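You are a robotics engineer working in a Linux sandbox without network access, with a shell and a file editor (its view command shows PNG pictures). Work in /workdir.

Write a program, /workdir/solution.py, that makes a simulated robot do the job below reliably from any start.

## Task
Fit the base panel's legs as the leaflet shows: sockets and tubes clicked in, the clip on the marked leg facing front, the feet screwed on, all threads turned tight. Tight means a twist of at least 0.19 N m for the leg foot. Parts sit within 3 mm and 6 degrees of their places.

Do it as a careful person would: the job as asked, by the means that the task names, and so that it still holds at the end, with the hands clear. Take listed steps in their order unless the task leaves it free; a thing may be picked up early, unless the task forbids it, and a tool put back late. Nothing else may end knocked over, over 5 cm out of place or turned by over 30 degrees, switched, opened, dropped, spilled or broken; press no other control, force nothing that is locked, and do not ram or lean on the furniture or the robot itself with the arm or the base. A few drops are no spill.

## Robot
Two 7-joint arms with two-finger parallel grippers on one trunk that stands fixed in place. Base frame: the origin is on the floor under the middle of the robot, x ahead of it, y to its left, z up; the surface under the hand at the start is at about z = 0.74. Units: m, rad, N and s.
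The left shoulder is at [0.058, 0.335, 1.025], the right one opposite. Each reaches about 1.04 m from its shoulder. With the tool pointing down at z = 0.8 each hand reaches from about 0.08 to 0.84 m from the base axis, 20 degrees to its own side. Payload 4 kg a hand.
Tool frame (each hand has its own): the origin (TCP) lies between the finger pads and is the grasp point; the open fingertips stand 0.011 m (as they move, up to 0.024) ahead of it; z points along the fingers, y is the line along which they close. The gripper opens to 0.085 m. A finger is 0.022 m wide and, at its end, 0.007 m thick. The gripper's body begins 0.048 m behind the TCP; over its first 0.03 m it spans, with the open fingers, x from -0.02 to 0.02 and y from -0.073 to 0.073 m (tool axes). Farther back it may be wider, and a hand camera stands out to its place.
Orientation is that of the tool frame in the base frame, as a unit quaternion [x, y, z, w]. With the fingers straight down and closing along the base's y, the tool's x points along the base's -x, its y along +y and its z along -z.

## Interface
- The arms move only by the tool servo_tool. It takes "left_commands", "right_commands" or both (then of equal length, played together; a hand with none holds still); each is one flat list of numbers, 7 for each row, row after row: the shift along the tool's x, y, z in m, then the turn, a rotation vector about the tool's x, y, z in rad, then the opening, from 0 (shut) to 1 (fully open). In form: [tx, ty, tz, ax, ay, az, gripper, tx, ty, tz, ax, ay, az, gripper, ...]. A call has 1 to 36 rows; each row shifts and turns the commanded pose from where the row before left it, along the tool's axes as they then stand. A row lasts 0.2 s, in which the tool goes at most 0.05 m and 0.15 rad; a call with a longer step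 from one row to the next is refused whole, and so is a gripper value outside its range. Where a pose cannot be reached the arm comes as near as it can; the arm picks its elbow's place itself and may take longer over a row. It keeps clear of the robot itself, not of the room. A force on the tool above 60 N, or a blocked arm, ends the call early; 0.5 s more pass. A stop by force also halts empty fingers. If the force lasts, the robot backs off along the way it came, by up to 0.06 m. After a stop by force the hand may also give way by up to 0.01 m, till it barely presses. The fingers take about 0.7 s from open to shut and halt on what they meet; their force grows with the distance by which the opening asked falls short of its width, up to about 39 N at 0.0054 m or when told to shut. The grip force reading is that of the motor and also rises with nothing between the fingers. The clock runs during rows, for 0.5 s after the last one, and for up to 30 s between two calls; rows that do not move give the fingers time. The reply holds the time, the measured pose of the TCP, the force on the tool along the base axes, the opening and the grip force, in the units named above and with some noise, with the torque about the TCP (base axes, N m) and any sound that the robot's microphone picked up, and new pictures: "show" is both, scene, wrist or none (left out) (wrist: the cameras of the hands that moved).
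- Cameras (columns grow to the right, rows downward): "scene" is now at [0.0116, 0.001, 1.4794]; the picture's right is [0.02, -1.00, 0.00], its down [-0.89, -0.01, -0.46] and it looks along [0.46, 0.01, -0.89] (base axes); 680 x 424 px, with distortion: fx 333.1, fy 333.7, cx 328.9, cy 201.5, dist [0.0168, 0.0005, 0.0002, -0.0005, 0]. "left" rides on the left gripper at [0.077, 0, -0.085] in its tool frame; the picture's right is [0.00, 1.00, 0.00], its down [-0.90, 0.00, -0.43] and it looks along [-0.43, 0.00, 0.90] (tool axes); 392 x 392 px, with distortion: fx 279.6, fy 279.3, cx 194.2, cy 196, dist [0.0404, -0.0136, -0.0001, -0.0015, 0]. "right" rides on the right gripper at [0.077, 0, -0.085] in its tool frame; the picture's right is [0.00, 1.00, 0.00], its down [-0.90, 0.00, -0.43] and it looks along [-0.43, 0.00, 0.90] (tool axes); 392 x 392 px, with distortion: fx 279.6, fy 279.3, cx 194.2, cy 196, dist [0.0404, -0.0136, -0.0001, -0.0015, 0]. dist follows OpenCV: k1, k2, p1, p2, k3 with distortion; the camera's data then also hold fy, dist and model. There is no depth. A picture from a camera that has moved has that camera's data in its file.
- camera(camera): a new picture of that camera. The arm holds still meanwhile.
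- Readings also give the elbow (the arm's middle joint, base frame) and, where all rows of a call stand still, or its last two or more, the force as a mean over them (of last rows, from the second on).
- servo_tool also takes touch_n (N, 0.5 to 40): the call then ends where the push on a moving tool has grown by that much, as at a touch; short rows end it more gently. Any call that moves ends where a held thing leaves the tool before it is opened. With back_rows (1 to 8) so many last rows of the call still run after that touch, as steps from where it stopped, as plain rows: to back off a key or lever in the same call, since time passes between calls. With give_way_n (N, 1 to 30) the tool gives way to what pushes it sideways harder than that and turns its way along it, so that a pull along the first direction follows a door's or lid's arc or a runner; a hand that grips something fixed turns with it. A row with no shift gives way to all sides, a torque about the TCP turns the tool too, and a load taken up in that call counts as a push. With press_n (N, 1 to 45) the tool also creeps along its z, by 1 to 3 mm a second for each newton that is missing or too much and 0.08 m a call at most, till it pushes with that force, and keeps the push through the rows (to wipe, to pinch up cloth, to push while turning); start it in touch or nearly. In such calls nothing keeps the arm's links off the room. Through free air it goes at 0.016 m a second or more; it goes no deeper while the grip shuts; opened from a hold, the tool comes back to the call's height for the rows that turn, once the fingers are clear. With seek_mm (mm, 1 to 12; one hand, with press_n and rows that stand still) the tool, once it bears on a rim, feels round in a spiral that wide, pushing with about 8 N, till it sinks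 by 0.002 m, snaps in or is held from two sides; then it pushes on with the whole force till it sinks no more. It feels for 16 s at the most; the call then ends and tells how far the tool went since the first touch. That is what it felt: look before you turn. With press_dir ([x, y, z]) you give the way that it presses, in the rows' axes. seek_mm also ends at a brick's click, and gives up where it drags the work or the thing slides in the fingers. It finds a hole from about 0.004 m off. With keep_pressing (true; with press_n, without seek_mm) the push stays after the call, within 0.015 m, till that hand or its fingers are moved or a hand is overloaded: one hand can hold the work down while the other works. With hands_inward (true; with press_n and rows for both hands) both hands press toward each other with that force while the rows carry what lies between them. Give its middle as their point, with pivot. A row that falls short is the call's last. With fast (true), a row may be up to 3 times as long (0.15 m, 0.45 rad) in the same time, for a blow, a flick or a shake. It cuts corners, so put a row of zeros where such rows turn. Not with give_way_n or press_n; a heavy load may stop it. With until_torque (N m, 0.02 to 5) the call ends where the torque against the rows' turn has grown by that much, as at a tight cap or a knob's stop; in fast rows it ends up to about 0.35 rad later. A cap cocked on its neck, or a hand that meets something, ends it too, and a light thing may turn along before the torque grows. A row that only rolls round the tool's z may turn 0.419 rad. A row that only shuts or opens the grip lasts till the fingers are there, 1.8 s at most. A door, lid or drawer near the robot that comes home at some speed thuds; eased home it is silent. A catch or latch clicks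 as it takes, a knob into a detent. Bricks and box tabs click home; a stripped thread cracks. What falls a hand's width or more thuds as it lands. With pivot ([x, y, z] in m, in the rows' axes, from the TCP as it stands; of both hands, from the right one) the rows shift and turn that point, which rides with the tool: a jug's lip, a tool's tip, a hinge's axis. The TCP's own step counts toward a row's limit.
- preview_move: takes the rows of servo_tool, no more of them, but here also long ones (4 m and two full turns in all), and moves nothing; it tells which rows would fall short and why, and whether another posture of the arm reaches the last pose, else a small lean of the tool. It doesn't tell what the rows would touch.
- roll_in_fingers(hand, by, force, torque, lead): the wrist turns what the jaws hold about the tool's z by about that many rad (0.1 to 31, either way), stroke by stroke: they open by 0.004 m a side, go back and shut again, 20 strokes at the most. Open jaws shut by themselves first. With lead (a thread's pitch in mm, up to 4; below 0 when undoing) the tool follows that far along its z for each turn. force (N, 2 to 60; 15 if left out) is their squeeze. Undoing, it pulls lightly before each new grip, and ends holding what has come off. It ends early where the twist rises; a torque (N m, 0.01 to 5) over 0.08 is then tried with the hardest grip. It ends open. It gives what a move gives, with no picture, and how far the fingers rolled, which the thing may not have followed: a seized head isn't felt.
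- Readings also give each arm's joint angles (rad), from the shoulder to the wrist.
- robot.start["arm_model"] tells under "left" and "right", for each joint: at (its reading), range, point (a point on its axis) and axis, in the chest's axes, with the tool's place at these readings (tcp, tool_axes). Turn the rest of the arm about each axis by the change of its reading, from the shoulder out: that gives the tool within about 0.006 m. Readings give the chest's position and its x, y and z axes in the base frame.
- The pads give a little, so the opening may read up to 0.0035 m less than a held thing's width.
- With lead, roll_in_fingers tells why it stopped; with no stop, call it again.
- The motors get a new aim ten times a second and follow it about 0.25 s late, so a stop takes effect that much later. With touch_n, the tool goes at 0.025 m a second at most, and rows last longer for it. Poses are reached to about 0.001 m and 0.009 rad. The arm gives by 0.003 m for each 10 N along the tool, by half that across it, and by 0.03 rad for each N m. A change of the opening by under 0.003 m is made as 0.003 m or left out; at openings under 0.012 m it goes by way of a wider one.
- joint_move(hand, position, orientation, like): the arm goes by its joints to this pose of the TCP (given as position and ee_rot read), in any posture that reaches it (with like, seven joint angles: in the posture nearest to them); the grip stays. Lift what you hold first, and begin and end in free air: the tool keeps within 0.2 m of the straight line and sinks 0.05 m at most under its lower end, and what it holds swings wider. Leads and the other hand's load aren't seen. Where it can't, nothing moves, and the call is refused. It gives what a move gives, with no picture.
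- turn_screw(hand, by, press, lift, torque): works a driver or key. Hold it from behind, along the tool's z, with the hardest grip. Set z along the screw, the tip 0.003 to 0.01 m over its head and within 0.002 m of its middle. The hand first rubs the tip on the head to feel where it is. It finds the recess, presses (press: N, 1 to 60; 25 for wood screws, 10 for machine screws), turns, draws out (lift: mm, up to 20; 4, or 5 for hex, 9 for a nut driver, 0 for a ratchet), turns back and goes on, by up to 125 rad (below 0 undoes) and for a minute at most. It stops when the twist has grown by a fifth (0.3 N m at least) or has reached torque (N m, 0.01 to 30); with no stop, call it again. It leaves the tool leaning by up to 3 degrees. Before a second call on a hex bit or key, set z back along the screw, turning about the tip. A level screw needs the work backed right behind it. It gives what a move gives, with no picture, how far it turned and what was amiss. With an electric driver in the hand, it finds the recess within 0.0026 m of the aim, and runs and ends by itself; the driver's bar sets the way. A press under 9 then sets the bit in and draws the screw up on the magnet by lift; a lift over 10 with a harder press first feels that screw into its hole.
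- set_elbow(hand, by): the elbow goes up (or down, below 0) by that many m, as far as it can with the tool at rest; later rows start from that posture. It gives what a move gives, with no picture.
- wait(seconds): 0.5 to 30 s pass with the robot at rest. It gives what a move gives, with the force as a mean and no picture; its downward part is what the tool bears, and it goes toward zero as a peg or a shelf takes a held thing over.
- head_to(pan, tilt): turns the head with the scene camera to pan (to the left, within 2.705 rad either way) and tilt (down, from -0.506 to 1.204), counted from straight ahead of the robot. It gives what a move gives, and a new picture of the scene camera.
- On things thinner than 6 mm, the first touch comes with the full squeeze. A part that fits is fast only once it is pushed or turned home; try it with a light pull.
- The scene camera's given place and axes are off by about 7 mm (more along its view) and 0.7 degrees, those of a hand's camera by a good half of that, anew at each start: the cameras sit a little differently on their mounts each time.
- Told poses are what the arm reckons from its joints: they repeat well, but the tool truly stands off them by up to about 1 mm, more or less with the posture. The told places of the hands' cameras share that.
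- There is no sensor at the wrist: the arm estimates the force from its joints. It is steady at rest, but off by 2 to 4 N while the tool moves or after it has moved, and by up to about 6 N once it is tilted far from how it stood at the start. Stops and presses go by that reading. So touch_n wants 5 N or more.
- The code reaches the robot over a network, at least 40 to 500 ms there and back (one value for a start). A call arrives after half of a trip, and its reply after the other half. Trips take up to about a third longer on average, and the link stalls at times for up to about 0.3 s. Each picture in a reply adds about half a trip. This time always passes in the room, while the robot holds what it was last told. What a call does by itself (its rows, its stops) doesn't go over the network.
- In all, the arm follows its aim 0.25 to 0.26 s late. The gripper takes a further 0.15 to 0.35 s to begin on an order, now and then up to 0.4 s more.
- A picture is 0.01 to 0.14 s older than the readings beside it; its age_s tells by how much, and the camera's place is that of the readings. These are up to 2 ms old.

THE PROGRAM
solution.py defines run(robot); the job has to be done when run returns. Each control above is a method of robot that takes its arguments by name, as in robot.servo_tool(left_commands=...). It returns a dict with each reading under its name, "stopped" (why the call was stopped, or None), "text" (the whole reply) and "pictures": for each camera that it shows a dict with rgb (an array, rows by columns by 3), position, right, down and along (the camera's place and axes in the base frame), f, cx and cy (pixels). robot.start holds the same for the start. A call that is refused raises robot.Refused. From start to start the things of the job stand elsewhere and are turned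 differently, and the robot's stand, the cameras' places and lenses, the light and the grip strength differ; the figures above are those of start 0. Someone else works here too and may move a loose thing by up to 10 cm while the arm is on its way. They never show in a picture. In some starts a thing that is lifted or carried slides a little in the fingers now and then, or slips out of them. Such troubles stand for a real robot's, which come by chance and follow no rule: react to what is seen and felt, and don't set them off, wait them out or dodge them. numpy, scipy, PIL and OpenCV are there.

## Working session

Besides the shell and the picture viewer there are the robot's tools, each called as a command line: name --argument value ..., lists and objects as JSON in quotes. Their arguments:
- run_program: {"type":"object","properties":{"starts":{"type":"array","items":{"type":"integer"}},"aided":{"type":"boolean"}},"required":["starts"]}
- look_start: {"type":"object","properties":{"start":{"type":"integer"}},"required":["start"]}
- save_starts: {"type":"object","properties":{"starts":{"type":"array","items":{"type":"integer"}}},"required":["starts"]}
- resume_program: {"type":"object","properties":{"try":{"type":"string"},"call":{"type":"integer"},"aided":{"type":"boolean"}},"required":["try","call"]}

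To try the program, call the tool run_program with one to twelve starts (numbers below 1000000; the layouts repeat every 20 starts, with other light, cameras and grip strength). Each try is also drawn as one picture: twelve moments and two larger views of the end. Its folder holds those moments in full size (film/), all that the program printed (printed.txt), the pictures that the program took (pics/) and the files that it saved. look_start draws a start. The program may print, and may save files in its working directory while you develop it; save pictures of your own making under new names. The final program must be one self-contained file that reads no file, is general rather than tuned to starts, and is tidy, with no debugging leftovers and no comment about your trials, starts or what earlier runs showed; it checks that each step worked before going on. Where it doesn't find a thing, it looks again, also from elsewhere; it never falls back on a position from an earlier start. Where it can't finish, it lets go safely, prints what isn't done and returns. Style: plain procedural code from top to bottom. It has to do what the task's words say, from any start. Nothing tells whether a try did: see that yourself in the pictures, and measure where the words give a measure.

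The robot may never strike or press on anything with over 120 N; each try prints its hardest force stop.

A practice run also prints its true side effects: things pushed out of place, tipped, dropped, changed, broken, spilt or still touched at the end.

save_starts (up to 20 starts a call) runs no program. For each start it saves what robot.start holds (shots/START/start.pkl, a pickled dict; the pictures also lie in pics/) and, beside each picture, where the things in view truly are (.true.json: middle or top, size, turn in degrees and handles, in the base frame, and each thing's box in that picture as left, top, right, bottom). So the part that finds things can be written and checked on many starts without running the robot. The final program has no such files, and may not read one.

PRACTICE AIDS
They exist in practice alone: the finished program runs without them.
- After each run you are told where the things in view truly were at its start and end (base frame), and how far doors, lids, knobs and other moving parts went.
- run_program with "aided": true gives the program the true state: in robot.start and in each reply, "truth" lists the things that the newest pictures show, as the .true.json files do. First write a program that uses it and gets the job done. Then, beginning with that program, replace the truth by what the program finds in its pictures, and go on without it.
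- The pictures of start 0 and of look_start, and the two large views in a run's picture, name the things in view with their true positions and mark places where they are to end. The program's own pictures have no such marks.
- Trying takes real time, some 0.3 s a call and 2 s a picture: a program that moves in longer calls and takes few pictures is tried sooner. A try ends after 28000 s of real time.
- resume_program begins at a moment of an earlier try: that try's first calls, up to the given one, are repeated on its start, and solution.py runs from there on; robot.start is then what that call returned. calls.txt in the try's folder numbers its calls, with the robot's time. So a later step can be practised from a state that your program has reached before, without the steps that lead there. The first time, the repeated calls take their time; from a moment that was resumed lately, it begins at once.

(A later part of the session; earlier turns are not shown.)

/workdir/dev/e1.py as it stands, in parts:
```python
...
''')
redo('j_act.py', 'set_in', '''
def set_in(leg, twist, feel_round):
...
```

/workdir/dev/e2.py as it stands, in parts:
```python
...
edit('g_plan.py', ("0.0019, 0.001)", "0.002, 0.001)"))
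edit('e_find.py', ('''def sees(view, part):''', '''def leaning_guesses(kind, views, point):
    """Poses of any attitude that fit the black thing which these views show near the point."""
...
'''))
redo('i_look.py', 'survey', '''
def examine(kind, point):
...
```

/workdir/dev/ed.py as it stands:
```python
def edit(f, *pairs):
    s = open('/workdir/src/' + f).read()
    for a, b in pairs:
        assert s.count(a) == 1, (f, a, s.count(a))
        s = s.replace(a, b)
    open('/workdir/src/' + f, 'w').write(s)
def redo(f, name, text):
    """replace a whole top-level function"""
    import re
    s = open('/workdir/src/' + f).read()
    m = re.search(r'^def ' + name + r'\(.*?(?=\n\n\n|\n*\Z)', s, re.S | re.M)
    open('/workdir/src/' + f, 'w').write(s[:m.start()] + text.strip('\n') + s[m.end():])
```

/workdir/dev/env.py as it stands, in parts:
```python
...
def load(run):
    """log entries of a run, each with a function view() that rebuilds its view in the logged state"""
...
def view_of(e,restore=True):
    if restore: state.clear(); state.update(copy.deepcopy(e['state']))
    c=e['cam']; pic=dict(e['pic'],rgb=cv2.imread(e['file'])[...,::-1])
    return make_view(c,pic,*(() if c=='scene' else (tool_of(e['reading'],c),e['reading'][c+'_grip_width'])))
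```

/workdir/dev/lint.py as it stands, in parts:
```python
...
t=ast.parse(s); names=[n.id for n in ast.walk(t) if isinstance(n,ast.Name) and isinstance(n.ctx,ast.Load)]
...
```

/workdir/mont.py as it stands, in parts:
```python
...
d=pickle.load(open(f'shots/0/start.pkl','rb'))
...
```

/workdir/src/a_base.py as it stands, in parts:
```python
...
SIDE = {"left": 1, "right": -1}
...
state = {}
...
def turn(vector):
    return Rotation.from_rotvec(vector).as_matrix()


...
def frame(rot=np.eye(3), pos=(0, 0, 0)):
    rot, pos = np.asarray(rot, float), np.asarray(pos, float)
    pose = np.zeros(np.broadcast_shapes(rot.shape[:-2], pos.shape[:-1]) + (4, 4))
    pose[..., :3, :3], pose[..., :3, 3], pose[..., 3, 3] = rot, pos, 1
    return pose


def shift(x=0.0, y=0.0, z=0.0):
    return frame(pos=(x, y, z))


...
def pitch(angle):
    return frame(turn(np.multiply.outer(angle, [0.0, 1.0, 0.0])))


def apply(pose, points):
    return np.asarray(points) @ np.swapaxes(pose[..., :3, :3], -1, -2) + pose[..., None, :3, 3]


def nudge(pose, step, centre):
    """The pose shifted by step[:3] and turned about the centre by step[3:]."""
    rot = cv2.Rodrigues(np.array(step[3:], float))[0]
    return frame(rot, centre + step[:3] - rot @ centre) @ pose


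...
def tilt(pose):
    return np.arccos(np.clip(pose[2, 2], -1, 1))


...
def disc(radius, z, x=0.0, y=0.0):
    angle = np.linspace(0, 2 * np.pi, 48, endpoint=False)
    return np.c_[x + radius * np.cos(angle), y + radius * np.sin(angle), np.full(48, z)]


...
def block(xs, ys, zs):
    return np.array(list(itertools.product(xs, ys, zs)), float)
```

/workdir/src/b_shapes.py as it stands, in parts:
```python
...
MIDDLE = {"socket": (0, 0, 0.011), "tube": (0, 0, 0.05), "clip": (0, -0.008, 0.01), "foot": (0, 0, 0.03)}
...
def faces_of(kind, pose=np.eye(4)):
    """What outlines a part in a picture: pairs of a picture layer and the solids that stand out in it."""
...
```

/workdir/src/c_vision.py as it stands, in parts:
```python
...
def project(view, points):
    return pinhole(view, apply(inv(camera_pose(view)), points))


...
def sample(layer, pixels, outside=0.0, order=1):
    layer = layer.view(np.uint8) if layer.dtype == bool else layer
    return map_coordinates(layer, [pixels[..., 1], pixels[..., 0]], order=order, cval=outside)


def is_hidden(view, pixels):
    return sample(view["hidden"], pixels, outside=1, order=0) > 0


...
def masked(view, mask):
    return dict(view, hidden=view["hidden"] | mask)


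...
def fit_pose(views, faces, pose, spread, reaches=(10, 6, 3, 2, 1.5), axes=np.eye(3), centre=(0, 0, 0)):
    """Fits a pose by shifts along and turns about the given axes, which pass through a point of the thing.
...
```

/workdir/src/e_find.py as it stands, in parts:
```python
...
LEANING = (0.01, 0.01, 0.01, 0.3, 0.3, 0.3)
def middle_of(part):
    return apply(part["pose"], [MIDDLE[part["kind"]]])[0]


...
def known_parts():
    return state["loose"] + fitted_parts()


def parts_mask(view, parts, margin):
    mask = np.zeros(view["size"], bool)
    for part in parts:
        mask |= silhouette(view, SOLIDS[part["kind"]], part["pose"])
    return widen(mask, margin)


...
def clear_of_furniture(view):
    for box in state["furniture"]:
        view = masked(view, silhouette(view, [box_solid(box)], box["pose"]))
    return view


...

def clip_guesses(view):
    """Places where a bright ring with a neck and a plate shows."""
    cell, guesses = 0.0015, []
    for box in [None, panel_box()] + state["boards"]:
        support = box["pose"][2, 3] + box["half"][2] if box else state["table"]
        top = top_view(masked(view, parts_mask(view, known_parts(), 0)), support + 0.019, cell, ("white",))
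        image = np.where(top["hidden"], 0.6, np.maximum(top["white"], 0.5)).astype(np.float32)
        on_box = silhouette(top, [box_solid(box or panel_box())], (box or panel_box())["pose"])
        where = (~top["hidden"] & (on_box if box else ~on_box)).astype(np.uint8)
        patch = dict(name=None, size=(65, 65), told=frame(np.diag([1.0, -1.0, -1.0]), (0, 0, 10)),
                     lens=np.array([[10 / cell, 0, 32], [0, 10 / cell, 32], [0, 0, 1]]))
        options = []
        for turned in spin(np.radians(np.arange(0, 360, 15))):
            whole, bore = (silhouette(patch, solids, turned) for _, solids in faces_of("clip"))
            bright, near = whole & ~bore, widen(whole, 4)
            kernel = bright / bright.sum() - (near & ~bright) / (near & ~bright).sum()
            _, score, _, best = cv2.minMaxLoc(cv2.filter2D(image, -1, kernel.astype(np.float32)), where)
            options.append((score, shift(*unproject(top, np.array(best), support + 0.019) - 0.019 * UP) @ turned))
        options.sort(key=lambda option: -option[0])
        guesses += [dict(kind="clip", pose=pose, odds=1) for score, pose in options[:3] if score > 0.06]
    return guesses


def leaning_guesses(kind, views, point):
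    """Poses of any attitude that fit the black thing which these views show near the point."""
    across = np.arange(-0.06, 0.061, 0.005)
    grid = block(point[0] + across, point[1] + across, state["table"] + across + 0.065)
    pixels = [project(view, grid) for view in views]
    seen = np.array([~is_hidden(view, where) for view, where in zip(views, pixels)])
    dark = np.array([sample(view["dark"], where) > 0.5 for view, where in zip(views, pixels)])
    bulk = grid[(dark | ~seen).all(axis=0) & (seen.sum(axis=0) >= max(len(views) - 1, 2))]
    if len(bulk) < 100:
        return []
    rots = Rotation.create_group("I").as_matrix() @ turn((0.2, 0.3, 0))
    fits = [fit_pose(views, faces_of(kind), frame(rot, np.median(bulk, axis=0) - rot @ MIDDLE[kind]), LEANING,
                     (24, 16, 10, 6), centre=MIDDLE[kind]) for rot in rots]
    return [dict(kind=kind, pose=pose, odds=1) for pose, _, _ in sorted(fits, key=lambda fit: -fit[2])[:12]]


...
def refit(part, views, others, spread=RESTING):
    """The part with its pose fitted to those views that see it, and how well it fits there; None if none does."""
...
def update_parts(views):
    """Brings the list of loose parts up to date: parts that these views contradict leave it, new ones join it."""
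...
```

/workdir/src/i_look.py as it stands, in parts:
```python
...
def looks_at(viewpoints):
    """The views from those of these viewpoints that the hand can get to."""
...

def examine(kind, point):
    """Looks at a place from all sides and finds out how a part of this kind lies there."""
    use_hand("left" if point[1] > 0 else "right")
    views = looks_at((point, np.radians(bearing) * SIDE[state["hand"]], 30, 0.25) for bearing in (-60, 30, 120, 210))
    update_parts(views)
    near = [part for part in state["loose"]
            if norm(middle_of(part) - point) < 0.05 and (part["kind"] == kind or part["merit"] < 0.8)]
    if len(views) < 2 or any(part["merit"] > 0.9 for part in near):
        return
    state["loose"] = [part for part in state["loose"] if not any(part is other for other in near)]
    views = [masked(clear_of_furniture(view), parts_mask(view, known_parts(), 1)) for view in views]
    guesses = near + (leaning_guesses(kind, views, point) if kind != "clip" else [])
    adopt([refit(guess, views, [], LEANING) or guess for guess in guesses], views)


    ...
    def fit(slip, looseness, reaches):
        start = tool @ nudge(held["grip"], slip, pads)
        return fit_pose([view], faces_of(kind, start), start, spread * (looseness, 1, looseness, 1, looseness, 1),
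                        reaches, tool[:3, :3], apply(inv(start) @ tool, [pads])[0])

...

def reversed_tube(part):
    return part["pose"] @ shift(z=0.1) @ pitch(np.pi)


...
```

View /workdir/v/tmp.png

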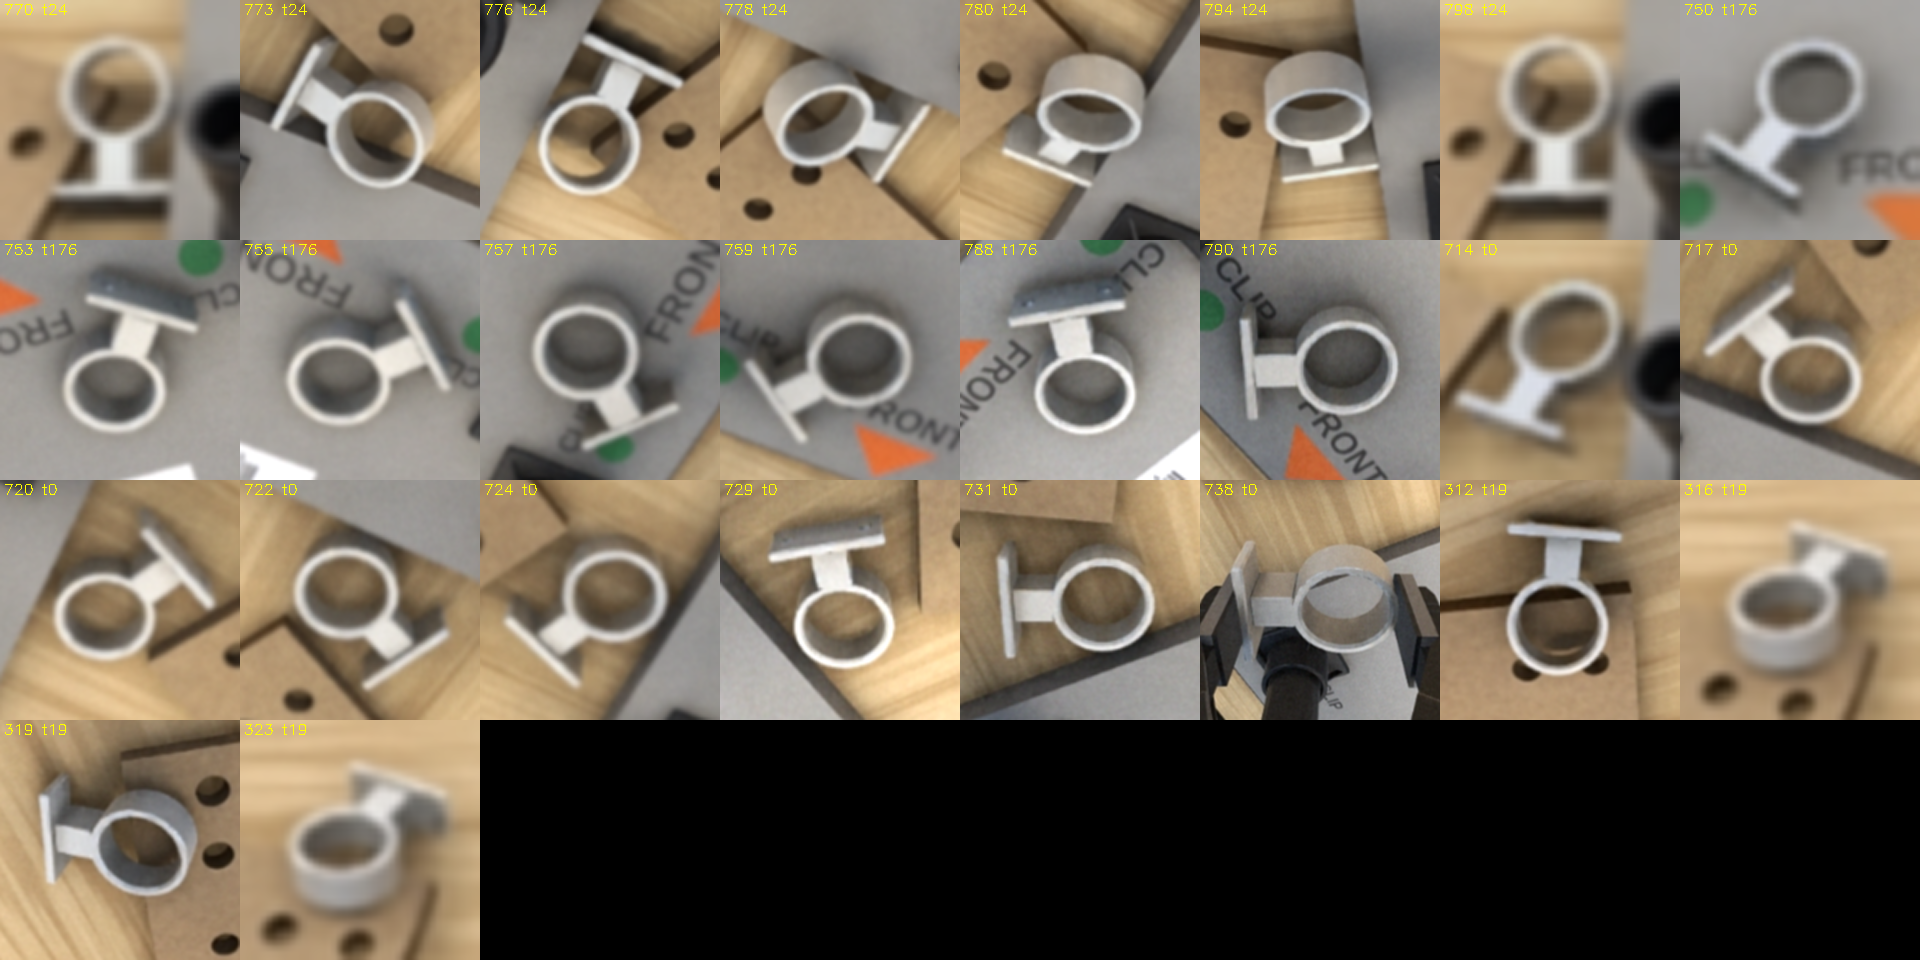

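```bash
cd /workdir && cat > dev/e3.py <<'EOF'
from ed import *
redo('e_find.py', 'leaning_guesses', '''
def black_starts(kind, views, point):
    """Poses of every attitude about the middle of the black thing that these views show near the point."""
    across = np.arange(-0.06, 0.061, 0.005)
    grid = block(point[0] + across, point[1] + across, state["table"] + across + 0.065)
    pixels = [project(view, grid) for view in views]
    seen = np.array([~is_hidden(view, where) for view, where in zip(views, pixels)])
    dark = np.array([sample(view["dark"], where) > 0.5 for view, where in zip(views, pixels)])
    bulk = grid[(dark | ~seen).all(axis=0) & (seen.sum(axis=0) >= max(len(views) - 1, 2))]
    rots = Rotation.create_group("I").as_matrix() @ turn((0.2, 0.3, 0))
    return frame(rots, np.median(bulk, axis=0) - rots @ MIDDLE[kind]) if len(bulk) > 100 else []


def clip_starts(views, point):
    """Level and leaning poses about the clips that these views suggest near the point."""
    guesses = [guess for view in views for guess in clip_guesses(view, 1) if norm(middle_of(guess) - point) < 0.05]
    steps = [np.zeros(6)] + [np.r_[0, 0, 0.01, lean] for lean in disc(0.4, 0)[::8]]
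    return [nudge(guess["pose"], step, middle_of(guess)) for guess in guesses for step in steps]


def turned_over(part):
    """The pose of a tube or clip that lies in the same place the other way round."""
    return part["pose"] @ shift(z={"tube": 0.1, "clip": 0.018}[part["kind"]]) @ pitch(np.pi)


def leaning_guesses(kind, views, point):
    """Parts that fit what these views show near the point, however they lie."""
    starts = clip_starts(views, point) if kind == "clip" else black_starts(kind, views, point)
    fits = [fit_pose(views, faces_of(kind), start, LEANING, (24, 16, 10, 6), centre=MIDDLE[kind]) for start in starts]
    guesses = [dict(kind=kind, pose=pose, odds=1) for pose, _, _ in sorted(fits, key=lambda fit: -fit[2])[:10]]
    return guesses + [dict(guess, pose=turned_over(guess)) for guess in guesses if kind == "clip"]
''')
edit('e_find.py', ('''def clip_guesses(view):
    """Places where a bright ring with a neck and a plate shows."""''', '''def clip_guesses(view, each=3):
    """Places where a bright ring with a neck and a plate shows; so many each for the table, panel and boards."""'''),
 ("options[:3]", "options[:each]"))
redo('i_look.py', 'examine', '''
def examine(kind, point):
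    """Looks at a place from all sides and finds out how a part of this kind lies there."""
    use_hand("left" if point[1] > 0 else "right")
    views = looks_at((point, np.radians(bearing) * SIDE[state["hand"]], 30, 0.25) for bearing in (-60, 30, 120, 210))
    update_parts(views)
    near = [part for part in state["loose"]
            if norm(middle_of(part) - point) < 0.05 and (part["kind"] == kind or part["merit"] < 0.8)]
    if len(views) > 1:
        state["loose"] = [part for part in state["loose"] if not any(part is other for other in near)]
        views = [masked(clear_of_furniture(view), parts_mask(view, known_parts(), 1)) for view in views]
        guesses = [refit(guess, views, [], LEANING) for guess in near + leaning_guesses(kind, views, point)]
        adopt([dict(guess, examined=True) for guess in guesses if guess is not None], views)
''')
s = open('/workdir/src/i_look.py').read()
import re
s = re.sub(r'def reversed_tube\(part\):\n.*\n\n\n', '', s).replace('reversed_tube(', 'turned_over(')
open('/workdir/src/i_look.py', 'w').write(s)
edit('j_act.py', ('reversed_tube(', 'turned_over('))
EOF
cd dev && python e3.py && cd .. && python build.py && python dev/lint.py && cd dev && cat > t_exam.py <<'EOF'
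from env import *
# replays each examine() of a run on its logged views
_REF = {'socket': (0, 0, 0.009), 'tube': (0, 0, 0.05), 'clip': (0, -0.0098, 0.011), 'foot': (0, 0, 0.024)}
import re
for run in sorted(glob.glob('/workdir/runs/'+sys.argv[1])):
    L=load(run.split('/')[-1]); lines=[l for l in open(run+'/trace.txt') if ' examine ' in l and '!!' not in l]
    done=set()
    for l in lines:
        m=re.match(r'\s*(\d+)\s+[\d.]+ examine (\w+) \[([^\]]*)\]',l); n=int(m[1]); kind=m[2]; point=np.array(m[3].split(),float)
        if kind not in sys.argv[2]: continue
        E=[e for e in L if e['n']<=n][-4:]; E=[e for e in E if 'examine' in e['stack']]
        V=[view_of(e) for e in E]
        T=min([t for e in E for t in e['truth'] if t['name'].endswith(kind)],key=lambda t:norm(t['centre']-point))
        use_hand=lambda h:None; looks_at=lambda x:V; t0=time.time()
        A=adopt; G=[]
        def adopt(g,v):
            G[:]=[refit(x,v,known_parts()) for x in g]; A(g,v)
        examine(kind,point); adopt=A
        near=[p for p in state['loose'] if norm(middle_of(p)-point)<0.06]
        up=[max([g['merit'] for g in G if g and (g['pose'][2,2]>0)==u],default=0) for u in (True,False)]
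        print(run[-7:],n,kind,len(V),'true tilt',T['tilt'],[(p['kind'],round(float(p['merit']),2),round(np.degrees(tilt(p['pose']))),((apply(p['pose'],[_REF[p['kind']]])[0]-T['centre'])*1e3).round(1).tolist()) for p in near],'up/down',np.round(up,2),f'{time.time()-t0:.1f}s')
EOF
OPENBLAS_NUM_THREADS=1 python t_exam.py '024_*' clip > /tmp/a.txt & cd /workdir/dev; OPENBLAS_NUM_THREADS=1 python t_exam.py '024_*' socket,tube,foot > /tmp/b.txt; wait; cat /tmp/a.txt /tmp/b.txt
```

```text
1947 lines
[]
unused ['run']Traceback (most recent call last):
  File "/workdir/dev/t_exam.py", line 18, in <module>
    examine(kind,point); adopt=A
    ~~~~~~~^^^^^^^^^^^^
  File "<string>", line 1335, in examine
  File "<string>", line 1236, in use_hand
  File "<string>", line 1132, in reading
KeyError: 'reading'
Traceback (most recent call last):
  File "/workdir/dev/t_exam.py", line 18, in <module>
    examine(kind,point); adopt=A
    ~~~~~~~^^^^^^^^^^^^
  File "<string>", line 1335, in examine
  File "<string>", line 1236, in use_hand
  File "<string>", line 1132, in reading
KeyError: 'reading'
```

```bash
cd /workdir && ls && wc -l src/*.py solution.py && cat src/z_run.py
```

```text
build.py
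dev
mont.py
pics
runs
shots
solution.py
src
src_bak1
src_bak2
start0
tr.py
v
   108 src/a_base.py
    76 src/b_shapes.py
   213 src/c_vision.py
    63 src/d_panel.py
   310 src/e_find.py
   170 src/f_reach.py
   166 src/g_plan.py
   134 src/h_move.py
   272 src/i_look.py
   331 src/j_act.py
    98 src/z_run.py
  1947 solution.py
  3888 total
# ---------------------------------------------------------------- the job

def make_room(kind):
    """Moves a loose part aside that lies close to one of this kind, so that the fingers get at that."""
    pairs = [(spacing(other, part), other)
             for part in loose_parts(kind) for other in state["loose"] if other is not part]
    for distance, part in sorted(pairs, key=lambda pair: pair[0]):
        grasp = choose_grasp(part, [], list(SIDE)) if distance < 0.09 else None
        if grasp is not None:
            take(part, [], grasp)
            put_down()
            return
    raise Setback(f"no {kind} is in sight and in reach")


def fit_next(kind):
    """Takes one more part of this kind to a leg; those that lie awkwardly go first, while there is a choice of legs."""
    legs = open_legs(kind)
    plans = [(choose_grasp(part, legs, list(SIDE)), part) for part in loose_parts(kind)]
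    plans = [(grasp["total"] - 6 * (grasp["leg"] is not None and tilt(part["pose"]) > 0.5), grasp, part)
             for grasp, part in plans if grasp is not None]
    if not plans:
        make_room(kind)
        return
    _, grasp, part = min(plans, key=lambda plan: plan[0])
    state["failed"].append(grasp["tool"])
    take(part, legs, grasp)
    state["failed"].pop()
    bring_to_leg(legs)


def back_off():
    """Gets the working hand clear after a setback; a part that stands on its leg is left there."""
    if state["hand"]:
        if state["held"] and state["pending"]:
            let_go()
        elif not state["held"] and state["opening"] == 0:
            set_grip(0.065)
        lift(APPROACH if state["aim"][2, 3] < SAFE_HEIGHT - APPROACH else 0)


def empty_hand():
    if state["held"]:
        use_hand(state["held"]["hand"])
        put_down()


def undone():
    """The kinds of the parts that are not yet fast, in the leaflet's order."""
    return [kind for kind in COUNT for _ in range(unfitted(kind) + (kind in (state["pending"] or ())))]


def work():
    """Fits one part after another; after a setback it looks the table over and goes on from what it sees."""
    setbacks, upset = 0, False
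    for _ in range(100):
        if not undone() or setbacks > 9:
            break
        kind = undone()[0]
        try:
            if upset:
                back_off()
            if state["marked"] is None:
                first_survey()
            elif upset:
                survey(kind, thorough=setbacks % 3 == 2)
                empty_hand()
            upset = False
            if state["pending"] is None:
                fit_next(kind)
            if state["pending"] is not None:
                make_fast(*state["pending"])
                setbacks = 0
            if not undone():
                check_clip()
        except Setback as setback:
            print(f"Setback: {setback}.")
            setbacks, upset = setbacks + 1, True


def run(robot):
    state.update(robot=robot, reading=dict(robot.start), chest=np.array(robot.start["chest position"]), table=0.74,
                 mounts={}, casts={}, panel=None, top=None, marked=None, furniture=[], boards=[], loose=[],
                 fitted={}, pending=None, failed=[], hand=None, held=None, opening=FULL_OPENING, clicked=False)
    for hand in SIDE:
        state["hand"] = hand
        state["aim"] = tool_pose()
        slide(shift(-0.08, 0, SAFE_HEIGHT - state["aim"][2, 3]) @ state["aim"])
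        swing_to(PARKED)
    state["hand"] = None

    work()

    for step in (back_off, empty_hand, park):
        with suppress(Setback):
            step()
    missing = ", ".join(f"{undone().count(kind)} x {kind}" for kind in COUNT if kind in undone())
    print(f"Not fitted: {missing}." if missing else "All sockets, tubes, the clip and the feet are fitted.")
```

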